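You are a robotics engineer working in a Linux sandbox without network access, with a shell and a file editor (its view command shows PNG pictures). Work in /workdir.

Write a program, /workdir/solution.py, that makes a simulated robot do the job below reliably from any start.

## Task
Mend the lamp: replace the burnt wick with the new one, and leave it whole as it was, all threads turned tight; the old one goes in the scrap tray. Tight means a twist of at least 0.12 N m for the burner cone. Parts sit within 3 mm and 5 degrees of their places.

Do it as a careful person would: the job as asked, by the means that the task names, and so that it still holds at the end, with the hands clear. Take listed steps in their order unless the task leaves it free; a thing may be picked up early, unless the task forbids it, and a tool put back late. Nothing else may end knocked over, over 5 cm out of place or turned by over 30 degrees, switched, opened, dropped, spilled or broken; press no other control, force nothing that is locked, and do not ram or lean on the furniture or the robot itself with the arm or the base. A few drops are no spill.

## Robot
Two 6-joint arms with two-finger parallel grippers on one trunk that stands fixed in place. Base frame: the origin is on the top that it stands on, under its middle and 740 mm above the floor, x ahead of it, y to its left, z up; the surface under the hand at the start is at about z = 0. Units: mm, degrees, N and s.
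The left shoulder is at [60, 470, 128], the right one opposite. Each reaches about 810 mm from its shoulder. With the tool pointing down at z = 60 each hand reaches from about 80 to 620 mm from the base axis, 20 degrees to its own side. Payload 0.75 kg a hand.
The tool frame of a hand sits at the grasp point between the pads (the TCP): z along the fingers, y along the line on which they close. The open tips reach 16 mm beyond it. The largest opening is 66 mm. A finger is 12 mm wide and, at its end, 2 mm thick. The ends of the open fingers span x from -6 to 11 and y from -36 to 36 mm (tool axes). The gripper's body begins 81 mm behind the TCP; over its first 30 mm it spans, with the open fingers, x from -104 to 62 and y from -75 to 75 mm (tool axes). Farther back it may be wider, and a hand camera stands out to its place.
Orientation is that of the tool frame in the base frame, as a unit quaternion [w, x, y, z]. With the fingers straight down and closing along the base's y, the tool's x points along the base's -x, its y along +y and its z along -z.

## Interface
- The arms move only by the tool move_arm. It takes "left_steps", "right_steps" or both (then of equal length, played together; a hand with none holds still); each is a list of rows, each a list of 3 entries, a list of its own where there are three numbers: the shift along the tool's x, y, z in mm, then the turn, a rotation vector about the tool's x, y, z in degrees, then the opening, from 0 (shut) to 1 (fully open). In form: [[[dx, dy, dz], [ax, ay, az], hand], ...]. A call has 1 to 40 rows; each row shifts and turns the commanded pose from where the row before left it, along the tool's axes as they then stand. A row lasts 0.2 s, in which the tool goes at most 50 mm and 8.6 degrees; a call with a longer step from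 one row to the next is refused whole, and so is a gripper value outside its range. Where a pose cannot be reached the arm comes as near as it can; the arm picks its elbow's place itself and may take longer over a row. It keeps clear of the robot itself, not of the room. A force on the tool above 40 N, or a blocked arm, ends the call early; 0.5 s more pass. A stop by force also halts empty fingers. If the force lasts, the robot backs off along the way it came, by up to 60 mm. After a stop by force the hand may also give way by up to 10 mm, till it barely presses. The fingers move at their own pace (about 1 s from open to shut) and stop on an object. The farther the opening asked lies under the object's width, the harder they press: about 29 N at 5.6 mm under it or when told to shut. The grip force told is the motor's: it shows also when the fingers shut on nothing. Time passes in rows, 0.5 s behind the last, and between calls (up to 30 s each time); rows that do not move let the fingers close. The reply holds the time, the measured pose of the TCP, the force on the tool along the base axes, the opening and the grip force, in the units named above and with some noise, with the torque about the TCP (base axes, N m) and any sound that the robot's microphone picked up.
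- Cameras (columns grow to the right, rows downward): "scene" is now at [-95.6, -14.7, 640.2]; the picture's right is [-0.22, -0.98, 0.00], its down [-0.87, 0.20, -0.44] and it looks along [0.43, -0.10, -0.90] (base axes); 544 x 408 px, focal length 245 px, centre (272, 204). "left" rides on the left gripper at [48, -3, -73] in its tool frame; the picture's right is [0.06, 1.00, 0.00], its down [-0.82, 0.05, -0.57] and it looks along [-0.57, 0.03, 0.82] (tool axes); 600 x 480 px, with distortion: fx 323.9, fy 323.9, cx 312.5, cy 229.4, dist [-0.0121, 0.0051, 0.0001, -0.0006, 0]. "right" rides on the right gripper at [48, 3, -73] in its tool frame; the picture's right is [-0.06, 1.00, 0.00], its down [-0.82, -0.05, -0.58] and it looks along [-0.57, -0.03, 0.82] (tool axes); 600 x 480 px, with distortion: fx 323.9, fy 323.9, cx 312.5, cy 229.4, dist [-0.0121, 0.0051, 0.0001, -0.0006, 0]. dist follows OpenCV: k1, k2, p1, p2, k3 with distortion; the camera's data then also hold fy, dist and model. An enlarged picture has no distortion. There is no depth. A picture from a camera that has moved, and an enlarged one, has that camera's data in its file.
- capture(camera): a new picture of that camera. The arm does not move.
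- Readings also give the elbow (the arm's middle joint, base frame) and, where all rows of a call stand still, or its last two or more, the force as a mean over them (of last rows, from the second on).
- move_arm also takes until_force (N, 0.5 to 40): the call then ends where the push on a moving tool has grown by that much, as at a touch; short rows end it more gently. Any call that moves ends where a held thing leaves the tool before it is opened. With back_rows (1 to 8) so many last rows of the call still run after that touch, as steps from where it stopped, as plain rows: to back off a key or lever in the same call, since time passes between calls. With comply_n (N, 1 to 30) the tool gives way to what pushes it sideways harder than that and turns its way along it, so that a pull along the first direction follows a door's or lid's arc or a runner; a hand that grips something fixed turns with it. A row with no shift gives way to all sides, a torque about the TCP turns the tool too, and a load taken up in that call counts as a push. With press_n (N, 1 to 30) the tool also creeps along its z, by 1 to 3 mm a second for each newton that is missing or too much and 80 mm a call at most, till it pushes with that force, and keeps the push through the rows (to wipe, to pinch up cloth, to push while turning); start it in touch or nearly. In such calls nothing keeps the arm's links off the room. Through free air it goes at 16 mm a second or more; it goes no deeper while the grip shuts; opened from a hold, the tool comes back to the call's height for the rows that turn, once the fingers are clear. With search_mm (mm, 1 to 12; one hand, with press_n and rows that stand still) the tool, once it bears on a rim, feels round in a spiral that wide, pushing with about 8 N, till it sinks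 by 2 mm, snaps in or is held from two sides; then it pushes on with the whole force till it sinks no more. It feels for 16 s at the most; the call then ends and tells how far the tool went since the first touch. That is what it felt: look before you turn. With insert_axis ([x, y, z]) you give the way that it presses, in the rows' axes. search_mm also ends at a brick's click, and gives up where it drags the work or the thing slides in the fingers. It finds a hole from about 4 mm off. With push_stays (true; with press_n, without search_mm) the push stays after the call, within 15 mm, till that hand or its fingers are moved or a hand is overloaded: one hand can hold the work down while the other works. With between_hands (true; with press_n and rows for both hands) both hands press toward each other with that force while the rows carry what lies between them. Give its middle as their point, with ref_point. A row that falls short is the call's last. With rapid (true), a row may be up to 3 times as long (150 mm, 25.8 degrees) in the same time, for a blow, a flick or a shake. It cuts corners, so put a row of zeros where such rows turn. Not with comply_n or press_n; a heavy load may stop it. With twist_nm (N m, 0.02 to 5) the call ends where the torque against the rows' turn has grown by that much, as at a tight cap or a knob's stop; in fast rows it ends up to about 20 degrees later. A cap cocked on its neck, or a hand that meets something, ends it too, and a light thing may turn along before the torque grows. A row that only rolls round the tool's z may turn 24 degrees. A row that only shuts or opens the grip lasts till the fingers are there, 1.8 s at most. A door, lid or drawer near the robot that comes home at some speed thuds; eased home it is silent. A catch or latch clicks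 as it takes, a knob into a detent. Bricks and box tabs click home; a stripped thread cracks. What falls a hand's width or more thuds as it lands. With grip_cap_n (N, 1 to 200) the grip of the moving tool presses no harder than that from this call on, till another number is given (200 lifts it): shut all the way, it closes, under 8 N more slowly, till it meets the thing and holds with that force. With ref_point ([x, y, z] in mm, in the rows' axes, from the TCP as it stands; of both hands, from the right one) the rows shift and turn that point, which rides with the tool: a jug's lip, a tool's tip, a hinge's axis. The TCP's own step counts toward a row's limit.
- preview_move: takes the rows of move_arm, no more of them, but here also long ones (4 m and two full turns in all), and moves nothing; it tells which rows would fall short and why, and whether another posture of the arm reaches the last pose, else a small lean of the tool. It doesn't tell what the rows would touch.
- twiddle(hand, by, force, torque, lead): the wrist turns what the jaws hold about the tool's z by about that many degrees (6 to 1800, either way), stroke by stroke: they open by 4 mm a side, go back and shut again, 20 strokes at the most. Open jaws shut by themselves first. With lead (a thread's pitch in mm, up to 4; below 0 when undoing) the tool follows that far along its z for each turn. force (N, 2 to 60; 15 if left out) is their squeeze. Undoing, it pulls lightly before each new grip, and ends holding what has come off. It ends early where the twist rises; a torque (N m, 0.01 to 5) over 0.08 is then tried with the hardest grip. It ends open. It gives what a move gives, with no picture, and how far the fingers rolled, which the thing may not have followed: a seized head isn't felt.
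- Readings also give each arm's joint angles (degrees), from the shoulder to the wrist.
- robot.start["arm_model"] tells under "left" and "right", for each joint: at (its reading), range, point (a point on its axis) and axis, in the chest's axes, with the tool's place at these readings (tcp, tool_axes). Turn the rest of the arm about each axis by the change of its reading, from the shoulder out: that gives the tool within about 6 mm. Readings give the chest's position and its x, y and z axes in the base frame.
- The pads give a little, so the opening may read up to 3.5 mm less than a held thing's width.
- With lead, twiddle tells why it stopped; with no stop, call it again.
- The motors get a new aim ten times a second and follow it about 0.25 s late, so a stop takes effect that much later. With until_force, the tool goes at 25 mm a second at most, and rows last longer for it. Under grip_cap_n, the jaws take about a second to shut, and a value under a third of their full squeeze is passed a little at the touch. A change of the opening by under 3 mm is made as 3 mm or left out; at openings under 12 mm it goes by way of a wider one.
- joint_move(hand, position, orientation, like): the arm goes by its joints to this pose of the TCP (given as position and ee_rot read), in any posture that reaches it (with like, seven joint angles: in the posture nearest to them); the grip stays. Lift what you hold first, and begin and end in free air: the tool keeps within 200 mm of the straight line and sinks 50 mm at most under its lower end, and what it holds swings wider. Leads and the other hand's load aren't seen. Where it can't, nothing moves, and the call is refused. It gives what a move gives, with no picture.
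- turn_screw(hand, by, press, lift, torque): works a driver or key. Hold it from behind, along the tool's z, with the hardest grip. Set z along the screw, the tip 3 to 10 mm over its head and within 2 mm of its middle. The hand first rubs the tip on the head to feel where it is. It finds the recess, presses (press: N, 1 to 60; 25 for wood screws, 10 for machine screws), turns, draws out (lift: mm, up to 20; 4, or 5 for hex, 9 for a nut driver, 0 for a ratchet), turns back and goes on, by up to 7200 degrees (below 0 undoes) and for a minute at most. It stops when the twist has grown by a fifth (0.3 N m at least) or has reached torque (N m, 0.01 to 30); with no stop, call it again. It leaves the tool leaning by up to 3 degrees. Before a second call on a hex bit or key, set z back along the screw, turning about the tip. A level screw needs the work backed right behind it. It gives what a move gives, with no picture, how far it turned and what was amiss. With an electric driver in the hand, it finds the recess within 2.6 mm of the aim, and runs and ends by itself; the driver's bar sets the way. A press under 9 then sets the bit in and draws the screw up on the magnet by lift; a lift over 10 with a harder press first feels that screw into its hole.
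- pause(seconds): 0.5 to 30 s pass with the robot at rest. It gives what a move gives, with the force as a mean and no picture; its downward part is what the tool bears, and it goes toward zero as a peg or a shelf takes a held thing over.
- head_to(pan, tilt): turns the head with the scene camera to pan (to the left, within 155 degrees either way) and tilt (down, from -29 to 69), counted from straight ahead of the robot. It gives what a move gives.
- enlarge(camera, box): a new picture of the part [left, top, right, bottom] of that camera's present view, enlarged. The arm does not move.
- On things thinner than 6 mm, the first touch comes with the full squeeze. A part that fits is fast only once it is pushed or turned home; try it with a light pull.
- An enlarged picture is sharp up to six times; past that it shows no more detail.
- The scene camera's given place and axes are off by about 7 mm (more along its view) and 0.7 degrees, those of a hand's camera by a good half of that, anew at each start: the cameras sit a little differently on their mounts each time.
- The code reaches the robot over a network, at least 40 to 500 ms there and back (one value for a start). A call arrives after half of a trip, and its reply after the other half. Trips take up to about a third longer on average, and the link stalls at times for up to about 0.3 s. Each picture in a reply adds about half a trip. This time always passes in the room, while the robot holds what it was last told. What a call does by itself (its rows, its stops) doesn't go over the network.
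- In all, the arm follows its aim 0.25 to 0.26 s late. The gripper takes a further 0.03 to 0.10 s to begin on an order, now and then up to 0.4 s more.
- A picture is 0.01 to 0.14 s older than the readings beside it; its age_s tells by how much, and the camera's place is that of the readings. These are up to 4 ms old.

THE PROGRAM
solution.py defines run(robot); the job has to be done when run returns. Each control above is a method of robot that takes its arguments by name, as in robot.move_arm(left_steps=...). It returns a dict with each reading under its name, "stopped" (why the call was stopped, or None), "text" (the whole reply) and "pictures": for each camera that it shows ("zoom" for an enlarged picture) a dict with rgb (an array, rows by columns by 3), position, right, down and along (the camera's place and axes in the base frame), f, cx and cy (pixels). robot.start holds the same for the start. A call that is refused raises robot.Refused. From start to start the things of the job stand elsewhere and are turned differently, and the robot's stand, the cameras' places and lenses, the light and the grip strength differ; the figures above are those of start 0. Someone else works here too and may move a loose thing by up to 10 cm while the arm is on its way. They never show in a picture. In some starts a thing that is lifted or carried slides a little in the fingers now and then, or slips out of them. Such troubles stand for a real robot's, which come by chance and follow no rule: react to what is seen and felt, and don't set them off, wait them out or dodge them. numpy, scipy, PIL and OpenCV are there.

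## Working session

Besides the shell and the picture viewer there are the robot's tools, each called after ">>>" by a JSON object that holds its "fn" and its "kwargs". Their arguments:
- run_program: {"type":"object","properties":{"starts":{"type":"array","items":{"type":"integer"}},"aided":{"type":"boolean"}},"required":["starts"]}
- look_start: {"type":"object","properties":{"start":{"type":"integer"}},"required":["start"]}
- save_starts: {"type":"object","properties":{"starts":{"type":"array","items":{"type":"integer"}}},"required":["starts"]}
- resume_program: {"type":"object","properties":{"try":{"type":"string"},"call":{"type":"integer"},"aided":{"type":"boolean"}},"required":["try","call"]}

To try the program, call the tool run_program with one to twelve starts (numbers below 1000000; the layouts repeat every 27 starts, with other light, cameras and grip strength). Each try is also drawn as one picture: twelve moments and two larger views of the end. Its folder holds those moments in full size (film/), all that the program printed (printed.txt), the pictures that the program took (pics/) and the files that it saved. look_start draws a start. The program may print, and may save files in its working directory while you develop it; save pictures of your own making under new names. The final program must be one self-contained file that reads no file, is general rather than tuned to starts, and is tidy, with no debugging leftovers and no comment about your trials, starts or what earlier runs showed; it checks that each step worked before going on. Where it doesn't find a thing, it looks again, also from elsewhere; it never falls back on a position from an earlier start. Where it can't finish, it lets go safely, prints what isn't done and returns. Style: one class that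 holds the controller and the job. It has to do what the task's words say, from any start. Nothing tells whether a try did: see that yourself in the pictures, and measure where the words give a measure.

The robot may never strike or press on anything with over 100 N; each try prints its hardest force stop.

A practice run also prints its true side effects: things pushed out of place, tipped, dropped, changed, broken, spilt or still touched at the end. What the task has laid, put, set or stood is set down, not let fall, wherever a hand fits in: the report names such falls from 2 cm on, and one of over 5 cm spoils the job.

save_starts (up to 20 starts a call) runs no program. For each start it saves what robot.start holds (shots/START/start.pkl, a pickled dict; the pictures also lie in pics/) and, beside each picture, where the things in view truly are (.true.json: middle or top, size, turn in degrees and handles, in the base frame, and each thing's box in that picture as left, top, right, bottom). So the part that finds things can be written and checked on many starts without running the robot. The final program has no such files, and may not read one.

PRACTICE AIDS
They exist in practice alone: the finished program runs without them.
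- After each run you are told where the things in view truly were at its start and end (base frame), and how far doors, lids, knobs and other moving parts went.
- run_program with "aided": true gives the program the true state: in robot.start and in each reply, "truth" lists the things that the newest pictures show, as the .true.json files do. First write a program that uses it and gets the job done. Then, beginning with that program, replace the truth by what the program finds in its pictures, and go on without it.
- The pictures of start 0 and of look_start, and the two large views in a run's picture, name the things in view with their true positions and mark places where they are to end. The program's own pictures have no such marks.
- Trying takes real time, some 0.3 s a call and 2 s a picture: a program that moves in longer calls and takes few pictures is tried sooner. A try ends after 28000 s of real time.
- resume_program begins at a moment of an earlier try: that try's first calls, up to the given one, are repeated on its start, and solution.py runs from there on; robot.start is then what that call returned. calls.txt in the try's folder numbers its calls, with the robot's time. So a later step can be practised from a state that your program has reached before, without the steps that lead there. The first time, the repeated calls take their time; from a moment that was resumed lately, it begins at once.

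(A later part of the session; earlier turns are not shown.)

```bash
cd /workdir && cat > lg.sh <<'E'
#!/bin/bash
# lg.sh RUN [from-pattern] [lines]
sed -e 's/\[ */[/g; s/  */ /g; s/\. / /g; s/\.\]/]/g; s/ measure / /; s/ left / /; s/ right / /' runs/$1/log.txt | grep -v '^ *File\|^ *\^\|^Traceback' | awk -v p="${2:-.}" '$0~p{f=1} f' | head -${3:-200} | cut -c1-${4:-190}
E
chmod +x lg.sh; ./lg.sh 016_start6 . 230
```

```text
 c0 t0 shot 0 rec 1 fingers ok m0.42 q0.43 s5 
 c0 t0 shot 0 rec 3 fingers ok m0.80 q0.81 s3 
 c1 t3 travel tcp [227.1 -410.9 362.4] err [-2 -2.4 2.4] F [7.0, 4.7, 9.5] Tz 0.0 w 65.9 q [19 -28 90 0 118 -0]
 c3 t7 travel tcp [206 367.7 362.5] err [-1.4 1 2.5] F [2.9, -0.9, -2.7] Tz 0.08 w 65.9 q [-35 -28 90 0 117 -1]
 c5 t10 travel tcp [135.1 306.9 356.2] err [-1 0.1 -3.8] F [-0.3, 1.6, 0.9] Tz 0.05 w 65.9 q [-65 -27 91 -0 118 0]
 c7 t12 travel tcp [60.9 289.9 362.9] err [0.9 0 2.9] F [1.9, -0.6, -2.5] Tz 0.05 w 65.9 q [-91 -28 90 1 117 -1]
 c10 t17 travel tcp [137.4 -305.9 359.1] err [1.3 1.1 -0.9] F [-0.5, -6.6, -9.9] Tz 0.1 w 65.9 q [65 -27 90 -0 117 -0]
 c12 t20 travel tcp [58.4 -293.3 362.4] err [-1.6 -3.2 2.4] F [1.4, 2.8, -1.6] Tz 0.02 w 65.9 q [90 -28 90 0 118 -0]
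 search lamp 30s [(np.float64(1.03), [288.0, -41.0, -0.0]), (np.float64(1.03), [279.0, -52.0, 0.0]), (np.float64(1.03), [322.0, -87.0, -0.0]), (np.float64(1.02), [274.0, -35.0, -0.0])]
 c14 t20 shot 1 rec 10 lamp NO None [287.5 -40.8 -0 ] d[0 0 0] true [258 -47] z0 tilt 0 yaw -20.0
 c14 t20 shot 2 rec 11 lamp ok m0.66 q0.67 s2 [277.4 -39 -0 ] d[-10.2 1.7 -0 ] true [258 -47] z0 tilt 0 yaw -20.0
 c14 t20 shot 3 rec 12 lamp ok m0.54 q0.54 s1 [276 -44.9 -0 ] d[-1.4 -5.9 -0 ] true [258 -47] z0 tilt 0 yaw -20.0
 c14 t20 shot 4 rec 13 lamp ok m0.63 q0.63 s1 [271.4 -46.8 -0 ] d[-4.6 -1.9 0 ] true [258 -47] z0 tilt 0 yaw -20.0
 c14 t20 shot 5 rec 14 lamp ok m0.62 q0.62 s2 [269.6 -48.2 -0 ] d[-1.8 -1.3 0 ] true [258 -47] z0 tilt 0 yaw -20.0
 c14 t20 shot 6 rec 15 scene lamp ok m0.69 q0.70 s3 [267.8 -47.8 -0 ] d[-1.8 0.4 0 ] true [258 -47] z0 tilt 0 yaw -20.0
 search leaflet 41s [(np.float64(1.09), [474.0, 381.0, 0.0]), (np.float64(1.09), [460.0, 367.0, 0.0]), (np.float64(0.71), [451.0, 285.0, 0.0]), (np.float64(0.55), [449.0, 209.0, -0.0])]
 c14 t20 shot 1 rec 16 leaflet NO m0.30 q0.33 s6 [474.2 381.3 0 ] d[0 0 0] true [450 367] z0 tilt 0 yaw -97.0
 c14 t20 shot 2 rec 17 leaflet NO m0.19 q0.35 s0 [474.2 381.3 0 ] d[0 0 0] true [450 367] z0 tilt 0 yaw -97.0
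 c14 t20 shot 3 rec 18 leaflet NO None [474.2 381.3 0 ] d[0 0 0] true [450 367] z0 tilt 0 yaw -97.0
 c14 t20 shot 4 rec 19 leaflet ok m0.63 q0.70 s5 [470 365.5 0 ] d[-4.2 -15.8 0 ] true [450 367] z0 tilt 0 yaw -97.0
 c14 t20 shot 5 rec 20 leaflet ok m0.58 q0.72 s4 [466.9 364.9 0 ] d[-3.1 -0.5 0 ] true [450 367] z0 tilt 0 yaw -97.0
 c14 t20 shot 6 rec 21 scene leaflet ok m0.76 q0.77 s2 [461.6 365.2 0 ] d[-5.3 0.2 0 ] true [450 367] z0 tilt 0 yaw -97.0
 search tray 23s [(np.float64(1.05), [213.0, -254.0, -0.0]), (np.float64(0.8), [202.0, -261.0, 0.0]), (np.float64(0.53), [235.0, -222.0, -0.0]), (np.float64(0.53), [201.0, -250.0, 0.0])]
 c14 t20 shot 1 rec 22 tray NO None [212.8 -253.8 -0 ] d[0 0 0] true [217 -242] z0 tilt 0 yaw -102.0
 c14 t20 shot 2 rec 23 tray NO m0.34 q0.35 s3 [212.8 -253.8 -0 ] d[0 0 0] true [217 -242] z0 tilt 0 yaw -102.0
 c14 t20 shot 3 rec 24 tray NO m0.38 q0.39 s2 [212.8 -253.8 -0 ] d[0 0 0] true [217 -242] z0 tilt 0 yaw -102.0
 c14 t20 shot 4 rec 25 tray ok m0.70 q0.71 s2 [217.7 -244.8 0 ] d[5 8.9 0 ] true [217 -242] z0 tilt 0 yaw -102.0
 c14 t20 shot 5 rec 26 tray ok m0.67 q0.68 s0 [217.9 -244.8 0 ] d[0.2 0 0 ] true [217 -242] z0 tilt 0 yaw -102.0
 c14 t20 shot 6 rec 27 scene tray ok m0.57 q0.57 s1 [217.8 -244.8 0 ] d[-0.1 0 0 ] true [217 -242] z0 tilt 0 yaw -102.0
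 search block 8s [(np.float64(1.09), [113.0, -120.0, 0.0]), (np.float64(1.09), [113.0, -120.0, 0.0]), (np.float64(1.08), [118.0, -128.0, 0.0]), (np.float64(1.06), [137.0, -122.0, -0.0])]
 c14 t20 shot 1 rec 28 block ok m0.54 q0.61 s1 [117.4 -122.1 -0 ] d[4.1 -1.6 -0 ] 
 c14 t20 shot 2 rec 29 block ok m0.58 q0.61 s3 [114.8 -122.1 -0 ] d[-2.6 0.1 -0 ] 
 c14 t20 shot 3 rec 30 block ok m0.62 q0.62 s1 [115.1 -122.1 -0 ] d[0.3 -0 -0 ] 
 c14 t20 shot 4 rec 31 block ok m0.62 q0.65 s1 [113.5 -121.9 -0 ] d[-1.6 0.2 -0 ] 
 c14 t20 shot 5 rec 32 block ok m0.68 q0.68 s0 [113.2 -122 -0 ] d[-0.3 -0.1 -0 ] 
 c14 t20 shot 6 rec 33 scene block ok m0.75 q0.75 s0 [113 -121.9 -0 ] d[-0.1 0.1 -0 ] 
 search new wick 3s [(np.float64(0.94), [142.0, 124.0, -0.0]), (np.float64(0.54), [416.0, 242.0, 0.0]), (np.float64(0.54), [401.0, 306.0, -0.0]), (np.float64(0.52), [421.0, 258.0, 0.0])]
 c14 t20 shot 1 rec 34 new wick ok m0.62 q0.63 s2 [141.7 124.3 -0 ] d[0 -0 -0] true [138 126] z0 tilt 0 yaw 43.0
 c14 t20 shot 2 rec 35 new wick ok m0.61 q0.61 s1 [141.7 123.9 -0 ] d[-0 -0.4 -0 ] true [138 126] z0 tilt 0 yaw 43.0
 c14 t20 shot 3 rec 36 new wick ok m0.57 q0.58 s4 [142.4 123.3 -0 ] d[0.7 -0.6 0 ] true [138 126] z0 tilt 0 yaw 43.0
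 c14 t20 shot 4 rec 37 new wick ok m0.55 q0.57 s8 [141.4 123.7 -0 ] d[-1 0.4 -0 ] true [138 126] z0 tilt 0 yaw 43.0
 c14 t20 shot 5 rec 38 new wick ok m0.57 q0.57 s1 [141.3 124 -0 ] d[-0.1 0.3 -0 ] true [138 126] z0 tilt 0 yaw 43.0
 c14 t20 shot 6 rec 39 scene new wick ok m0.60 q0.61 s1 [141.2 124.1 -0 ] d[-0.1 0.1 0 ] true [138 126] z0 tilt 0 yaw 43.0
===== c14 t20 shade table
 grasp 1.3 z [0.17, 0.3, -0.94] hover 63 lift 122
 c16 t56 travel tcp [230.9 404.7 355.5] err [1.7 -3.7 -4.5] F [1.0, -3.1, 7.5] Tz -0.07 w 65.9 q [-21 -27 93 0 116 -3]
 c17 t59 travel tcp [263.4 -51.5 261.5] err [3.2 -0.6 -8.5] F [-7.0, -12.6, -7.2] Tz 0.01 w 65.9 q [65 8 75 -2 78 5]
 c18 t59 shot 7 rec 41 lamp ok m0.49 q0.49 s1 [260.9 -49.8 0.1] d[-0 -0.1 0 ] true [258 -47] z0 tilt 0 yaw -20.0
 c20 t62 move*2 tcp [260.6 -52.2 271.3] err [0.4 -1.1 1.3] F [3.8, 10.1, 3.6] Tz 0.02 w 65.9 q [65 7 75 -1 78 5]
 c21 t62 shot 8 rec 43 lamp ok m0.53 q0.53 s1 [260.9 -49.8 0.1] d[0 -0 0] true [258 -47] z0 tilt 0 yaw -20.0
 c24 t69 move*2 tcp [260.7 -51.9 206.1] err [0.5 -0.8 -0.5] F [1.7, 3.4, 6.6] Tz -0.03 w 65.9 q [65 7 88 -1 65 6]
 c25 t69 shot 9 rec 45 lamp ok m0.40 q0.40 s1 [260.9 -49.9 0.1] d[-0 -0.1 -0 ] true [258 -47] z0 tilt 0 yaw -20.0
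 c26 t71 squeeze 19.4 tcp [260.9 -53.2 205.8] F [0.2, 1.2, 6.1] Tz 0.02 w 52.4 q [65 7 88 -1 65 6]
 c27 t75 move*1 tcp [260.3 -54.5 327.2] err [-0.6 -1.3 -0.6] F [-7.1, -15.4, -15.4] Tz -0.04 w 52.4 q [65 10 60 -1 90 5]
 choose 0.8 [377.7 -261.9 78.8] z [0.26, 0.22, -0.94]
 c28 t81 travel tcp [379.1 -259.8 122.4] err [1.4 2.1 -1.4] F [1.9, 1.5, 5.3] Tz 0.09 w 52.4 q [32 -4 118 6 46 -12]
 c29 t81 shot 10 rec 47 shade ok m0.50 q0.50 s0 [381.2 -256.8 44.2] d[-0.4 0 -0.5] inhand [24 0 74.4] rot [-0.2 -0.6] true [380 -254] z43 tilt 1 yaw -39.0
 c30 t84 move*1 tcp [377.2 -260.9 90.5] err [-0.9 0.5 2.3] F [3.2, 0.3, 5.4] Tz -0.01 w 52.4 q [32 -1 121 4 41 -10]
 c31 t85 feel 9.8 tcp [377.5 -260.7 87.6] err [-0.6 0.7 9.5] F [0.5, 2.0, 5.1] Tz 0.05 w 52.4 q [32 -1 121 5 40 -11]
 c32 t86 feel 7.3 tcp [378.9 -263.9 84.2] err [0.8 -2.5 6 ] F [-1.4, -1.3, 1.8] Tz -0.02 w 52.4 q [32 -0 122 4 40 -11]
 c33 t87 feel 4.8 tcp [376.7 -258.8 83.3] err [-1.4 2.5 5.2] F [0.4, 0.1, 2.8] Tz 0.06 w 52.4 q [32 -0 122 5 39 -11]
 c34 t89 feel 2.3 tcp [378.8 -262.4 80.7] err [0.8 -1.1 2.5] F [0.0, 1.1, 3.2] Tz -0.06 w 52.4 q [32 0 122 5 39 -11]
 c35 t90 feel -0.2 tcp [377.8 -260.3 78.7] err [-0.3 1 0.6] F [1.6, -0.2, 7.8] Tz -0.08 w 52.4 q [32 0 122 6 38 -11]
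 c36 t91 feel -2.7 tcp [378 -259.9 78.4] err [-0 1.5 0.2] F [-1.0, 0.2, 10.6] Tz 0.03 w 52.4 q [32 0 122 5 38 -11]
 c37 t92 feel -5.2 tcp [379 -259.4 78.4] err [0.9 2 0.2] F [-0.7, -0.2, 15.1] Tz -0.02 w 52.4 q [32 0 122 5 37 -10]
 c37 t92 before relax tcp [379 -259.4 78.4] F [-0.7, -0.2, 15.1] Tz -0.02 w 52.4 q [32 0 122 5 37 -10]
 c40 t98 move*1 tcp [379.7 -261.2 126.5] err [0.7 -1.6 -2 ] F [0.5, -1.3, -8.5] Tz -0.05 w 65.9 q [32 -4 117 3 48 -9]
 c42 t99 shot 11 rec 49 shade ok m0.58 q0.58 s2 [380.5 -258.4 0 ] d[-1.2 -0.8 0 ] true [380 -255] z0 tilt 0 yaw -40.0
===== c42 t99 chimney table
 grasp 0.7 z [0.09, 0.15, -0.98] hover 42 lift 52
 c44 t106 travel tcp [261.4 -48.5 271.1] err [0.4 1 1.1] F [-7.0, -15.5, -9.5] Tz -0.02 w 65.9 q [65 16 61 -1 93 5]
 c45 t106 shot 12 rec 51 lamp ok m0.52 q0.53 s3 [260.7 -50 0 ] d[-0.2 -0.2 -0 ] true [258 -47] z0 tilt 0 yaw -20.0
 c46 t108 move*1 tcp [260.9 -49.1 270 ] err [0.1 0.7 -0 ] F [1.7, 5.4, 7.1] Tz -0.08 w 65.9 q [65 16 61 0 93 5]
 c47 t108 shot 13 rec 53 lamp ok m0.52 q0.52 s0 [260.7 -49.9 0 ] d[0 0 -0] true [258 -47] z0 tilt 0 yaw -20.0
 c53 t118 move*5 tcp [259.9 -51.3 229.5] err [-0.9 -1.5 1.2] F [-3.5, -9.9, -9.0] Tz 0.01 w 57.5 q [65 14 71 -0 85 4]
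 c54 t118 shot 14 rec 55 lamp ok m0.45 q0.45 s0 [260.7 -49.9 0 ] d[0 0.1 -0 ] true [258 -47] z0 tilt 0 yaw -20.0
 c55 t121 squeeze 17.3 tcp [258.4 -50.7 230.6] F [-1.7, -4.0, 0.3] Tz 0.02 w 33.0 q [65 14 71 -0 85 5]
 c56 t123 move*1 tcp [257.3 -52.5 288.1] err [-1 -1.7 5.5] F [-6.3, -16.8, -12.9] Tz 0.04 w 33.0 q [66 15 59 -1 95 5]
 choose 1.5 [38.5 -238.8 118.6] z [0.13, -0.11, -0.99]
 c57 t129 travel tcp [36.9 -238.7 164.2] err [-1.6 0.1 0.7] F [-0.1, 10.1, 3.6] Tz 0.0 w 33.0 q [102 -18 122 -6 83 143]
 c58 t129 shot 15 rec 57 chimney ok m0.45 q0.45 s1 [39.5 -238.2 46 ] d[-0.3 -0 -0.4] inhand [17.9 -0 116.8] rot [-0.2 -0.1] true [37 -237] z45 tilt 1 yaw -119.0
 c59 t132 move*1 tcp [38.6 -237.7 127.9] err [-0.1 0.7 -0.3] F [-0.6, 1.9, 6.5] Tz 0.0 w 33.0 q [100 -15 126 -5 77 142]
 c60 t133 feel 7.2 tcp [39.3 -237.4 126.4] err [0.6 1 8.2] F [-0.4, 11.1, 1.8] Tz -0.03 w 33.0 q [101 -15 126 -6 76 143]
 c61 t134 feel 4.7 tcp [39.1 -238.9 122.7] err [0.4 -0.5 4.5] F [0.6, 2.1, 6.3] Tz -0.01 w 33.0 q [101 -15 127 -6 75 143]
 c62 t136 feel 2.2 tcp [38 -239.1 119.8] err [-0.7 -0.7 1.6] F [-0.2, -1.2, 1.4] Tz -0.01 w 33.0 q [101 -14 127 -5 75 142]
 c63 t137 feel -0.3 tcp [40 -237.4 118.8] err [1.3 1 0.6] F [-0.8, 1.6, 5.5] Tz -0.03 w 33.0 q [100 -14 127 -6 75 142]
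 c64 t138 feel -2.8 tcp [39.6 -236.8 117.9] err [0.9 1.6 -0.2] F [-0.5, 4.3, 17.9] Tz -0.09 w 33.0 q [101 -14 128 -6 74 143]
 c65 t140 feel -5.3 tcp [40 -236.6 116.6] err [1.2 1.8 -1.5] F [1.4, -0.4, 17.8] Tz -0.04 w 32.8 q [101 -14 128 -6 74 143]
 c65 t140 before relax tcp [40 -236.6 116.6] F [1.4, -0.4, 17.8] Tz -0.04 w 32.8 q [101 -14 128 -6 74 143]
 c68 t146 move*1 tcp [40.4 -237 166.7] err [0.3 -0.5 -0 ] F [0.6, 0.3, -8.6] Tz 0.01 w 53.8 q [101 -18 121 -6 84 141]
 c70 t148 shot 16 rec 59 chimney ok m0.42 q0.44 s1 [42.4 -237.8 -0 ] d[0.1 -1.3 -0 ] true [40 -237] z0 tilt 0 yaw -117.0
===== c70 t148 cone table
 grasp 0.0 z [0.0, 0.0, -1.0] hover 43 lift 52
 c72 t154 travel tcp [260.4 -46.7 186.2] err [-0.5 2.7 1.2] F [4.8, 11.2, 6.0] Tz -0.01 w 65.7 q [65 22 68 1 90 150]
 c73 t154 shot 17 rec 61 lamp ok m0.58 q0.58 s1 [260.9 -49.4 0 ] d[0 0 0] true [258 -47] z0 tilt 0 yaw -20.0
 c76 t159 move*3 tcp [261.5 -48.5 186.3] err [0.6 0.9 1.3] F [2.3, 5.3, -2.4] Tz -0.04 w 65.7 q [65 22 69 0 90 150]
 c77 t159 shot 18 rec 63 lamp ok m0.58 q0.58 s0 [261 -49.3 0 ] d[0 0.1 0 ] true [258 -47] z0 tilt 0 yaw -20.0
 c80 t165 move*2 tcp [260.7 -49.3 141.6] err [-0.3 0.1 -0.4] F [-7.4, -15.2, -3.1] Tz -0.01 w 58.2 q [65 23 76 1 82 150]
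 c81 t165 shot 19 rec 65 lamp NO m0.31 q0.32 s2 [261 -49.3 0 ] d[0 0 0] true [258 -47] z0 tilt 0 yaw -20.0
 c82 t167 squeeze 33.4 tcp [261.8 -48.4 142.1] F [-5.5, -12.0, 0.7] Tz -0.01 w 32.8 q [65 23 76 1 82 150]
 c84 t172 before relax tcp [262 -48.3 142.2] F [0.4, 0.5, 13.3] Tz -0.1 w 32.8 q [65 23 75 0 82 110]
 c85 t173 turn -40 {'press': 6, 'pace': 4} -> 39 True tcp [261.9 -48.3 142.2] F [0.9, -0.2, -1.0] Tz 0.0 w 32.8 q [65 23 76 0 82 111]
 true [258 -47] z0 tilt 0 yaw -20.0 | true [258 -47] z112 tilt 0 yaw 20.0
 c87 t181 before relax tcp [261.7 -47.9 143.6] F [-2.1, -4.4, -1.8] Tz -0.04 w 32.6 q [65 23 75 0 83 -150]
 c88 t182 turn -261 {} -> 260 True tcp [261.7 -47.9 143.7] F [-1.9, -3.9, -1.7] Tz -0.09 w 32.6 q [65 23 75 0 82 -150]
 true [259 -47] z0 tilt 0 yaw -19.0 | true [259 -47] z114 tilt 0 yaw -79.0
 c93 t194 shot 22 rec 67 lamp NO m0.30 q0.31 s2 [261 -49.3 0 ] d[0 0 0] true [259 -47] z0 tilt 0 yaw -19.0
 c96 t199 move*3 tcp [260.9 -49.3 143.3] err [-0.1 0 -0.4] F [2.0, 5.9, 3.4] Tz 0.03 w 45.6 q [65 22 76 1 82 150]
 c97 t201 squeeze 32.9 tcp [261.8 -50.7 142.8] F [3.9, 5.3, 5.7] Tz 0.02 w 32.6 q [64 23 76 1 83 150]
 c98 t209 before relax tcp [262.5 -51.3 144.9] F [-0.8, -5.9, -1.8] Tz -0.07 w 32.6 q [65 22 76 0 83 -150]
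 c99 t210 turn -300 {} -> 300 True tcp [263.2 -51 144.9] F [4.0, 7.3, 5.9] Tz 0.05 w 32.6 q [65 22 76 0 83 -150]
 true [262 -50] z0 tilt 1 yaw 22.0 | true [262 -49] z116 tilt 1 yaw -138.0
 c104 t223 shot 24 rec 69 lamp ok m0.38 q0.39 s5 [265.5 -52.6 0 ] d[4.5 -3.3 0 ] true [262 -51] z0 tilt 0 yaw 22.0
 c106 t226 move*2 tcp [265.3 -53.4 145.6] err [-0.2 -0.7 0.2] F [-2.3, -7.0, -7.4] Tz 0.09 w 45.6 q [64 22 75 0 83 150]
 c107 t228 squeeze 32.6 tcp [264.3 -52.6 145.8] F [0.4, -3.2, -1.9] Tz 0.02 w 32.8 q [64 22 75 0 83 150]
 c108 t234 before relax tcp [262.5 -50.8 146.6] F [2.7, 5.6, 4.0] Tz -0.07 w 32.8 q [65 22 75 0 83 -60]
 c109 t235 turn -210 {} -> 210 True tcp [262.3 -50.8 146.6] F [-2.9, -5.2, -0.1] Tz 0.01 w 32.8 q [65 22 75 0 83 -60]
 true [260 -52] z0 tilt 0 yaw 29.0 | true [260 -52] z116 tilt 1 yaw 62.0
 c111 t238 move*1 tcp [262.9 -50.6 192.6] err [0.6 0.2 -6 ] F [-7.0, -13.9, -8.1] Tz 0.0 w 32.8 q [65 22 67 -0 92 -60]
 choose 2.8 [382.5 -142.1 30.5] z [-0.0, 0.0, -1.0]
 c113 t250 travel tcp [382.1 -142.2 80.2] err [-0.4 -0.1 4.7] F [2.4, 3.1, 5.2] Tz -0.05 w 32.8 q [45 24 86 1 71 85]
 c114 t250 shot 26 rec 71 cone ok m0.44 q0.45 s3 [381.1 -141 49.9] d[-2.1 -0 -0.3] inhand [1.1 -0 30.2] rot [-0.5 0.5] true [377 -140] z50 tilt 1 yaw -103.0
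 c115 t252 move*1 tcp [380.9 -140.1 40.3] err [-0 0.4 0 ] F [3.7, 2.2, 5.3] Tz 0.0 w 32.8 q [47 27 88 -1 66 86]
 c116 t254 feel 7.5 tcp [381.4 -140.1 38.3] err [0.5 0.3 8.1] F [2.7, 2.8, 4.9] Tz 0.1 w 32.8 q [46 28 88 1 65 86]
 c117 t255 feel 5.0 tcp [381.2 -140.1 34.6] err [0.3 0.4 4.4] F [3.1, 1.3, 5.1] Tz -0.04 w 32.8 q [46 28 88 -0 65 86]
 c118 t256 feel 2.5 tcp [380.2 -140.1 33.5] err [-0.7 0.4 3.3] F [2.3, 3.9, 4.1] Tz 0.06 w 32.8 q [46 28 89 0 65 86]
 c119 t257 feel 0.0 tcp [381.1 -140.8 30.1] err [0.2 -0.4 -0.1] F [0.9, 2.3, 6.6] Tz -0.06 w 32.8 q [46 28 89 -0 64 86]
 c120 t258 feel -2.5 tcp [381.3 -141.1 29.7] err [0.4 -0.6 -0.5] F [5.4, 5.2, 13.9] Tz 0.01 w 32.8 q [46 28 89 1 64 85]
 c121 t260 feel -5.0 tcp [381.4 -141.1 29.4] err [0.5 -0.6 -0.8] F [3.4, 4.9, 15.2] Tz 0.04 w 32.8 q [46 28 89 0 64 85]
 c121 t260 before relax tcp [381.4 -141.1 29.4] F [3.4, 4.9, 15.2] Tz 0.04 w 32.8 q [46 28 89 0 64 85]
 c124 t266 move*1 tcp [379.9 -142.4 72.7] err [-1.5 -1.3 -6.8] F [-1.2, -1.7, -8.3] Tz 0.01 w 53.8 q [46 25 85 1 72 86]
 c126 t267 shot 27 rec 73 cone ok m0.65 q0.66 s3 [379.9 -141.4 0 ] d[-0.6 -0.9 0 ] true [376 -139] z0 tilt 0 yaw -102.0
===== c126 t267 burnt wick tray
 grasp 0.0 z [0.0, 0.0, -1.0] hover 41 lift 46
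 c128 t277 travel tcp [264.8 -49.6 190.1] err [-1.8 1 5 ] F [7.1, 14.6, 6.0] Tz -0.03 w 65.8 q [64 22 68 1 91 3]
 c129 t277 shot 28 rec 75 lamp ok m0.55 q0.55 s1 [265 -52.5 0 ] d[-0.6 -0.2 -0 ] true [260 -52] z0 tilt 0 yaw 29.0
 c131 t280 move*2 tcp [266.3 -51.4 185.4] err [0.3 -0.5 0.3] F [-4.4, -8.7, -2.4] Tz 0.03 w 65.8 q [64 22 69 1 90 4]
 c132 t280 shot 29 rec 77 lamp ok m0.54 q0.54 s1 [265 -52.7 0 ] d[-0 -0.2 -0 ] true [260 -52] z0 tilt 0 yaw 29.0
 c138 t290 move*5 tcp [268.4 -52.4 144.9] err [2.4 -1.4 0.8] F [-1.3, -0.3, -6.2] Tz -0.03 w 35.8 q [64 23 75 1 83 4]
 c139 t290 shot 30 rec 79 lamp ok m0.35 q0.36 s3 [264.7 -53.1 0 ] d[-0.3 -0.4 0 ] true [260 -52] z0 tilt 0 yaw 29.0
 c140 t292 squeeze 16.5 tcp [267.7 -51.8 146 ] F [1.7, 6.0, 0.3] Tz -0.07 w 11.1 q [64 22 75 1 83 4]
 c141 t295 move*1 tcp [266.4 -51.8 190.8] err [-1.3 -0.1 -1.2] F [-1.2, -1.6, -7.0] Tz -0.01 w 10.9 q [64 22 67 1 91 4]
 choose 0.9 [213.9 -242.3 44.7] z [0.44, -0.44, -0.79]
 c142 t301 travel tcp [212.9 -240.5 108 ] err [-1 1.8 3.2] F [0.1, 3.0, 5.4] Tz -0.05 w 10.9 q [79 1 121 -31 81 135]
 c143 t301 shot 31 rec 81 burnt wick ok m0.53 q0.86 s1 [231.2 -257.9 71.5] d[-0.3 -0.1 -1.6] inhand [2.3 -0.1 44.3] rot [-0.2 -1.1] true [215 -245] z63 tilt 38 yaw -81.0
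 c143 t301 shot 31 rec 82 tray ok m0.39 q0.47 s2 [217 -245.2 0 ] d[0.2 -0 0 ] true [217 -242] z0 tilt 0 yaw -102.0
 c144 t304 move*1 tcp [217.4 -244.3 54.2] err [2.1 -1.3 0.5] F [-0.2, -0.1, 4.2] Tz -0.07 w 10.9 q [77 8 125 -32 72 140]
 c145 t305 feel 8.0 tcp [214.2 -241.5 51.5] err [-1.1 1.5 7.8] F [-1.3, -6.5, 2.6] Tz -0.01 w 10.9 q [77 8 125 -31 71 140]
 c146 t306 feel 5.5 tcp [215.7 -243.7 48.6] err [0.5 -0.6 4.9] F [1.3, 2.2, 3.3] Tz 0.03 w 10.9 q [77 9 125 -32 72 140]
 c147 t308 feel 3.0 tcp [215.1 -243.3 46 ] err [-0.2 -0.3 2.2] F [-0.4, 3.7, 3.9] Tz -0.09 w 10.9 q [77 9 125 -31 71 140]
 c148 t309 feel 0.5 tcp [215.4 -243.1 44.7] err [0.2 -0 0.9] F [-0.3, -0.2, 4.4] Tz -0.18 w 10.9 q [77 9 125 -32 71 140]
 c149 t310 feel -2.0 tcp [215.4 -242 43.2] err [0.2 1.1 -0.6] F [1.7, 3.3, 6.3] Tz -0.16 w 10.9 q [77 9 125 -32 70 141]
 c150 t311 feel -4.5 tcp [215.4 -241.8 42.1] err [0.2 1.3 -1.7] F [-1.4, 3.6, 11.2] Tz -0.2 w 10.9 q [77 10 126 -32 70 141]
 c151 t312 feel -7.0 tcp [215.1 -241.2 41.3] err [-0.1 1.9 -2.5] F [-2.5, 5.0, 11.8] Tz -0.22 w 10.9 q [78 10 126 -32 70 142]
 c151 t312 before relax tcp [215.1 -241.2 41.3] F [-2.5, 5.0, 11.8] Tz -0.22 w 10.9 q [78 10 126 -32 70 142]
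 c154 t318 move*1 tcp [214.4 -242.2 92.5] err [-0.7 -1 1.1] F [-0.2, -2.0, -8.2] Tz 0.18 w 31.9 q [78 3 122 -31 79 137]
===== c156 t321 new wick lamp
 grasp 2.4 z [0.04, 0.17, -0.98] hover 41 lift 41
 c158 t331 travel tcp [138 125 83.5] err [-3.3 0.6 -1.4] F [2.8, 17.9, 4.8] Tz -0.04 w 65.9 q [83 49 40 -1 81 8]
 c159 t331 shot 33 rec 85 new wick ok m0.68 q0.69 s3 [141.2 124.3 -0.1] d[-0 0.2 -0 ] true [138 126] z0 tilt 0 yaw 43.0
 c163 t337 move*4 tcp [139.8 124.1 84.5] err [-1.4 -0.5 -0.4] F [-1.5, -16.8, -6.8] Tz 0.0 w 65.9 q [83 49 41 -1 80 8]
 c164 t337 shot 34 rec 87 new wick ok m0.70 q0.71 s0 [141.2 124.3 -0.1] d[-0 0 -0] true [138 126] z0 tilt 0 yaw 43.0
 c167 t344 move*2 tcp [140.3 124.8 44.7] err [-1 0.2 0.6] F [0.0, -3.0, 1.6] Tz -0.03 w 36.7 q [83 50 47 -0 73 8]
 c168 t344 shot 35 rec 89 new wick ok m0.58 q0.59 s1 [141.2 124.4 -0.1] d[-0 0.1 0 ] true [138 126] z0 tilt 0 yaw 43.0
 c169 t346 squeeze 18.8 tcp [138.6 122.9 39.5] F [-2.8, -19.7, 0.3] Tz 0.01 w 15.7 q [83 51 47 -1 73 8]
 m.mend()
 ~~~~~~^^
 self.bring(name, place)
 ~~~~~~~~~~^^^^^^^^^^^^^
 self.checkpoint('%s>%s' % (name.replace(' ', ''), place)); say('=====', self.stamp(), name, place); return super().bring(name, place)
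 ~~~~~~~~~~~~~^^^^^^^^^^^^^
 hand = self.pick(name, self.best_grasp(name, wanted, place))
 say(' grasp', g.hand, '%.1f' % g.cost, 'z', g.axes[:, 2].round(2).tolist(), 'hover %.0f lift %.0f' % (g.hover, g.lift)); return super().pick(name, g)
 ~~~~~~~~~~~~^^^^^^^^^
 self.close_on(name, grasp)
 ~~~~~~~~~~~~~^^^^^^^^^^^^^
 self.squeeze(hand, name)
 ~~~~~~~~~~~~^^^^^^^^^^^^
 try: super().squeeze(hand, name)
 ~~~~~~~~~~~~~~~^^^^^^^^^^^^
 raise LookupError(f"the fingers have missed the {name}")
LookupError: the fingers have missed the new wick
```

```bash
cd /workdir && ls && wc -l src/*.py && cat src/a_head.py src/b_motion.py
```

```text
an1.py
an2.py
an3.py
ba.py
build.py
core.py
dbg.py
dev.py
exp.py
f1.pkl
f1.py
f2.py
fake.py
k1.py
k2.py
kin.py
kin2.py
lg.sh
lib0.py
mont.py
o1.py
o1.txt
o2.py
o2.txt
off0.pkl
off27.pkl
pics
pr.sh
prof.py
rec.py
runs
shots
snap.py
snapf.py
solution.py
src
src_old
start0
t1.py
t2.py
t3.py
t4.py
t5.py
t6.py
tab.py
vis0.py
  100 src/a_head.py
  193 src/b_motion.py
  378 src/c_vision.py
  115 src/d_plan.py
  371 src/e_job.py
 1157 total
"""Replace the burnt wick of an oil lamp with a two-armed robot.

Shade, chimney and burner cone are taken off and stood on the table, the burnt
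wick goes into the scrap tray, the new one into the socket, and the lamp is put
together again. The arms' readings are some degrees off, so outlines of the
parts are fitted to the pictures, and one Kalman filter learns both where the
parts are and how arms and cameras err. Units: mm, N, s; angles in degrees.
"""
from itertools import product
from types import SimpleNamespace

import cv2
import numpy as np
from scipy.spatial.transform import Rotation

HANDS = ("left", "right")
UP = np.array([0.0, 0.0, 1.0])

# The arm: links, safe joint ranges, and how far a command must lead a joint.
UPPER_ARM, UPPER_ARM_BEND, FOREARM, HAND = 305.84, 11.218, 300.0, 199.7
JOINT_LOW = np.array([-170.0, -70.0, 20.0, -110.0, 15.0, -165.0])
JOINT_HIGH = np.array([170.0, 66.0, 165.0, 110.0, 122.0, 165.0])
FRICTION_LEAD = np.array([0.16, 0.68, 0.42, 0.3, 0.24, 0.17])
WEIGHT_LEAD = np.array([0.0, -0.5, 0.1, 0.0, -0.15, 0.0])
STIFFNESS = np.array([2.5, 2.6, 3.3, 0.8, 1.3, 0.3])  # N m per degree
JOINT_PACE = np.array([6.0, 5.0, 5.0, 7.0, 6.0, 8.0])  # degrees per row
FULL_OPENING = 66.0
MAST_TOP = np.array([-100.0, 0.0, 640.0])

# Turned parts as profiles of (radius, height, surface up to this point).
WICK = [(0, 0, ""), (4.7, 0, "brass"), (4.7, 17.8, "brass"), (8.4, 17.8, "brass"), (8.4, 21, "brass"),
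        (5.9, 21, "brass"), (5.9, 42, "brass"), (4.6, 42, "brass"), (4.6, 52, "white"), (0, 52, "white")]
PROFILES = {
    "lamp": [
        [(0, 0, ""), (52, 0, "blue"), (52, 6.3, "blue"), (43, 10.6, "blue"), (21, 18.6, "blue"),
         (16.7, 28, "blue"), (20.3, 38, "blue"), (40.4, 46.6, "blue"), (46, 54, "blue"),
         (45.5, 71, "blue"), (40, 78.6, "blue"), (17.7, 91, "blue"), (16.7, 96, "blue"),
         (16, 107.6, "brass"), (26.5, 108, "brass"), (26.5, 122, "brass"), (0, 122, "brass")],
        [(46, 124, ""), (57, 124, "brass"), (57, 134, "brass"), (55, 134, "brass"),
         (55, 127, "brass"), (46, 127, "brass"), (46, 124, "brass")]],
    "shade": [
        [(52, 0, ""), (52, 12.6, "white"), (51, 23, "white"), (48.9, 32, "white"), (44, 43, "white"),
         (36.7, 52.7, "white"), (28.5, 59.5, "white"), (26, 63, "white"), (26, 76, "white"),
         (23.6, 76, "white"), (0, 76, "plain")]],
    "chimney": [
        [(23, 0, ""), (23, 10, "glass"), (27, 22, "glass"), (29, 35, "glass"), (26.5, 50, "glass"),
         (20, 68, "glass"), (17, 85, "glass"), (17, 124.5, "glass"), (17.5, 125, "glass")]],
    "cone": [
        [(0, 0, ""), (17, 0, "brass"), (17, 20, "brass"), (16.2, 24, "brass"), (13.5, 29, "brass"),
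         (9.1, 32, "brass"), (7.3, 31, "brass"), (0, 31, "dark")]],
    "new wick": [WICK],
    "burnt wick": [[(r, z, "dark") for r, z, _ in WICK]]}

# For each part: the height of its foot on the lamp, how far above that it enters its seat,
# and the height on the part, its width there and the force with which it is gripped.
PARTS = {name: SimpleNamespace(seat=seat, entry=entry, grip=grip, width=width, squeeze=squeeze)
         for name, seat, entry, grip, width, squeeze in (
             ("burnt wick", 100, 18, 34, 11.8, 20), ("new wick", 100, 18, 34, 11.8, 20),
             ("cone", 112, 6, 20, 34, 200), ("chimney", 112, 10, 106, 34, 20), ("shade", 127, 7, 69.5, 52, 22))}
THREAD_PITCH, THREAD_LENGTH = 2.0, 4.0
LYING = {"new wick": 97, "burnt wick": 97, "cone": 90, "chimney": 97}  # tilt of a part that has fallen over
LEANS = (-95, -48, -20, -10, 0, 10, 20, 28, 52, 58, 95)  # of the fingers against a part's axis
STEPS = [("shade", "table"), ("chimney", "table"), ("cone", "table"), ("burnt wick", "tray"),
         ("new wick", "lamp"), ("cone", "lamp"), ("chimney", "lamp"), ("shade", "lamp")]

# Square things as faces: half length, (y, z) of two long sides, tint inside against outside.
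FACES = {
    "tray": [(65, (-50, 22), (50, 22), (1, 0)), (61.5, (-46.5, 22), (46.5, 22), (-1, 0))],
    "block": [(45, (-19, 27), (19, 27), (0.3, 1))],
    "leaflet": [(210, (-96, 2), (57, 265), (1, 0.1))]}

# The part of the table on which things are sought: x and y limits.
BENCH = (-40, 480), (-380, 560)
CELL = {"lamp": 80, "leaflet": 80, "tray": 160, "block": 160}

# How a surface differs from the table in brightness and warmth.
TINT = {"plain": (0, 0), "white": (4.5, 0.5), "brass": (-0.7, 5.5), "blue": (-1.5, -4),
        "dark": (-5, 0), "wood": (3, 3.5), "glass": (1, 0)}


class LampMender:
    """Moves the arms, watches the parts and does the job."""


    def __init__(self, robot):
        self.robot = robot
        self.state, self.covariance, self.slot = np.zeros(0), np.zeros((0, 0)), {}
        self.things, self.shapes, self.on_lamp, self.lamp_hand = {}, dict(PROFILES), [], None
        self.shoulder, self.mount, self.joints = {}, {}, {}
        for hand, side in zip(HANDS, (1, -1)):
            self.shoulder[hand] = np.add(robot.start["chest position"], robot.start["arm_model"][hand]["point"][1])
            lens_axes = np.array([(0.0599 * side, 0.9982, 0), (-0.8165, 0.049 * side, -0.5753), (-0.5743, 0.0344 * side, 0.818)])
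            self.mount[hand] = np.array([47.85, -2.9 * side, -72.95]), Rotation.from_matrix(lens_axes.T).as_matrix()
            self.track(hand, np.zeros(12), [1, 1, 1.2, 2, 2.5, 2] + [3, 2.5, 4] + [0.3] * 3)
        self.track("scene", np.zeros(6), [5] * 3 + [0.5] * 3)
        self.take_in(robot.start)
        self.opening = {hand: 1.0 for hand in HANDS}
        self.way = {hand: np.zeros(6) for hand in HANDS}
        self.command, self.goal, self.last_look = dict(self.joints), dict(self.joints), dict(self.joints)

    # ------------------------------------------------------------- kinematics

    @staticmethod
    def about(axis, degrees):
        """Rotation matrices about the x, y or z axis (0, 1, 2)."""
        angle = np.radians(degrees)
        i, j = (axis + 1) % 3, (axis + 2) % 3
        matrix = np.zeros(np.shape(angle) + (3, 3))
        matrix[..., axis, axis] = 1
        matrix[..., i, i] = matrix[..., j, j] = np.cos(angle)
        matrix[..., j, i], matrix[..., i, j] = np.sin(angle), -np.sin(angle)
        return matrix

    @staticmethod
    def turned(vector):
        """Rotation matrix of a rotation vector."""
        return cv2.Rodrigues(np.radians(np.asarray(vector, float)))[0]

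    def links(self, hand, joints):
        """Elbow, wrist, grasp point and tool axes for (arrays of) joint angles."""
        q = np.moveaxis(np.asarray(joints, float), -1, 0)
        waist = self.about(2, q[0])
        elbow = self.shoulder[hand] + UPPER_ARM * (waist @ self.about(1, q[1] + UPPER_ARM_BEND))[..., 2]
        forearm = waist @ self.about(1, q[1] + q[2])
        wrist = elbow + FOREARM * forearm[..., 2]
        axes = forearm @ self.about(2, q[3]) @ self.about(1, q[4]) @ self.about(2, q[5])
        return elbow, wrist, wrist + HAND * axes[..., 2], axes

    def solve(self, hand, point, axes):
        """Joint angles for (arrays of) tool poses; NaN where out of reach."""
        wrist = point - HAND * axes[..., 2] - self.shoulder[hand]
        span = np.linalg.norm(wrist, axis=-1)
        lean = np.arccos(wrist[..., 2] / span)
        with np.errstate(invalid="ignore"):
            upper = lean - np.arccos((span ** 2 + UPPER_ARM ** 2 - FOREARM ** 2) / (2 * span * UPPER_ARM))
            fore = lean + np.arccos((span ** 2 + FOREARM ** 2 - UPPER_ARM ** 2) / (2 * span * FOREARM))
            waist, upper, fore = np.degrees([np.arctan2(wrist[..., 1], wrist[..., 0]), upper, fore])
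            rest = self.about(1, -fore) @ self.about(2, -waist) @ axes
            roll, pitch, spin = np.degrees([np.arctan2(rest[..., 1, 2], rest[..., 0, 2]),
                                            np.arccos(rest[..., 2, 2]),
                                            np.arctan2(rest[..., 2, 1], -rest[..., 2, 0])])
        upper = upper - UPPER_ARM_BEND
        return np.stack([waist, upper, fore - upper, roll, pitch, spin], -1)

    def pointing_down(self, heading, lean=0.0):
        """Tool axes with the camera looking toward heading and the fingers leaning that way."""
        return self.about(2, heading) @ self.about(1, 180 - np.asarray(lean, float))

    def offsets(self, hand, state=None):
        """What has to be added to a hand's joint readings to get the true angles."""
        return (self.state if state is None else state)[self.slot[hand]][:6]

    def tool(self, hand, joints=None, state=None):
        """True grasp point and tool axes, by default as the hand stands now."""
        joints = self.joints[hand] if joints is None else joints
        return self.links(hand, joints + self.offsets(hand, state))[2:]

    def joints_for(self, hand, point, axes):
        """Joint readings at which the tool truly has this pose."""
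        return self.solve(hand, point, axes) - self.offsets(hand)

    @staticmethod
    def within_range(joints, slack=0.0):
        return np.all((joints > JOINT_LOW - slack) & (joints < JOINT_HIGH + slack), axis=-1)

    # ----------------------------------------------------------------- motion

    def take_in(self, reply):
        """Keep the readings of a reply."""
        self.reading = reply
        for hand in HANDS:
            w, x, y, z = reply[hand + "_ee_rot"]
            self.joints[hand] = self.solve(hand, np.array(reply[hand + "_position"], float),
                                           Rotation.from_quat([x, y, z, w]).as_matrix())
        return reply

    def width(self, hand):
        return self.reading[hand + "_grip_width"]

    def held(self, hand):
        return next((name for name, thing in self.things.items() if thing.hand == hand), None)

    def play(self, hand, commands, **options):
        """Send commanded joint angles as rows; tell whether they all ran."""
        rows = []
        point, axes = self.links(hand, self.command[hand])[2:]
        for next_point, next_axes in zip(*self.links(hand, commands)[2:]):
            turn = Rotation.from_matrix(axes.T @ next_axes).as_rotvec(degrees=True)
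            pieces = int(max(np.linalg.norm(next_point - point) / 48, np.linalg.norm(turn) / 8.4)) + 1
            shift = (next_point - point) / pieces
            for _ in range(pieces):
                rows.append([(axes.T @ shift).tolist(), (turn / pieces).tolist(), self.opening[hand]])
                axes = axes @ self.turned(turn / pieces)
            point, axes = next_point, next_axes
        self.command[hand] = commands[-1]
        for first in range(0, len(rows), 40):
            reply = self.take_in(self.robot.move_arm(**{hand + "_steps": rows[first:first + 40]}, **options))
            done = not reply["stopped"] and "out of reach" not in reply["text"]
            if not done:
                self.command[hand] = self.joints[hand] + WEIGHT_LEAD
            if self.held(hand) and self.opening[hand] == 0 and self.width(hand) < 0.6 * PARTS[self.held(hand)].width:
                raise LookupError(f"the {self.held(hand)} has slipped out of the fingers")
            if not done:
                return False
        return True

    def follow(self, hand, path, free=True, gain=1.0, rest=1, **options):
        """Lead the joints along a path of readings, making up for their friction.

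        After a move through free air the lead is known again, so the record of
        the commanded pose is set from the readings; in touch it is left alone.
        """
        commands, before = [], self.joints[hand] if free else self.goal[hand]
        lead = self.command[hand] - before
        for joints in path:
            moving = np.abs(joints - before) > 0.025
            self.way[hand] = np.where(moving, np.sign(joints - before), self.way[hand])
            full = WEIGHT_LEAD + FRICTION_LEAD * self.way[hand]
            lead = np.where(moving, lead + gain * (full - lead), lead)
            before = np.where(moving, joints, before)
            commands.append(joints + lead)
        self.goal[hand] = path[-1]
        done = self.play(hand, np.array(commands + commands[-1:] * rest), **options)
        if not done:
            self.way[hand] = np.zeros(6)
        if free or not done:
            self.anchor(hand)
        return done

    def anchor(self, hand):
        self.goal[hand] = self.joints[hand]
        self.command[hand] = self.joints[hand] + WEIGHT_LEAD + FRICTION_LEAD * self.way[hand]

    @staticmethod
    def easing(steps):
        """Shares of a way at which rows end: at least that many, slow at both ends."""
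        count = int(np.ceil(steps)) + 2
        speed = np.minimum(np.minimum(np.arange(count) + 1, count - np.arange(count)), 3)
        return np.cumsum(speed) / speed.sum()

    def straight(self, hand, point, axes, step, start=None):
        """Joint readings along a straight line to a true pose."""
        from_point, from_axes = self.tool(hand, start)
        turn = Rotation.from_matrix(axes @ from_axes.T).as_rotvec(degrees=True)
        shares = self.easing(max(np.linalg.norm(point - from_point) / step, np.linalg.norm(turn) / 5))
        path = self.joints_for(hand, from_point + np.outer(shares, point - from_point),
                               Rotation.from_rotvec(np.outer(shares, turn), degrees=True).as_matrix() @ from_axes)
        if not self.within_range(path, 3.5).all():
            raise RuntimeError(f"the {hand} hand cannot reach where it has to go")
        return path

    def move(self, hand, point, axes=None, step=15.0, within=None, tip=(0, 0, 0)):
        """Go straight to a true pose, and correct till the tip is within so many mm."""
        axes = self.tool(hand)[1] if axes is None else axes
        done = self.follow(hand, self.straight(hand, point, axes, step))
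        for _ in range(4 if within and done else 0):
            now_point, now_axes = self.tool(hand)
            if np.linalg.norm(now_point - point + (now_axes - axes) @ tip) < within:
                break
            self.follow(hand, [self.joints_for(hand, point, axes)], gain=0.8)
        return done

    def fingers(self, hand, opening, **options):
        """Open or shut the fingers to so many mm and tell how wide they stand."""
        self.opening[hand] = float(np.clip(opening / FULL_OPENING, 0, 1))
        self.play(hand, np.array([self.command[hand]] * 3), **options)
        return self.width(hand)

    def push_lead(self, hand, force):
        """How far the commands must lead the joints for the tool to push with a force."""
        nudged = self.links(hand, self.joints[hand] + 0.01 * np.eye(6))[2] - self.links(hand, self.joints[hand])[2]
        torque = nudged @ force / np.radians(10)
        return WEIGHT_LEAD + FRICTION_LEAD * np.tanh(torque / 0.5) + torque / STIFFNESS

    def relax(self, hand):
        """Take back the command till the tool no longer pushes on what it touches."""
        self.play(hand, np.array([self.joints[hand] + WEIGHT_LEAD] * 2))
        self.way[hand], self.goal[hand] = np.zeros(6), self.joints[hand]

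    def rise(self, hand, height, step=12.0):
        self.move(hand, self.tool(hand)[0] + height * UP, step=step)

    def feel_down(self, hand, point, axes, beyond):
        """Sink step by step to a pose and on, till the tool stalls; tell how far above the pose it stands."""
        for height in np.arange(self.tool(hand)[0][2] - point[2] - 2.5, -beyond, -2.5):
            done = self.follow(hand, [self.joints_for(hand, point + height * UP, axes)], free=False)
            lag = self.tool(hand)[0][2] - point[2] - height
            if lag > 3.5 or not done:
                break
            if lag < 1.0:
                self.anchor(hand)
        return self.tool(hand)[0][2] - point[2]
```

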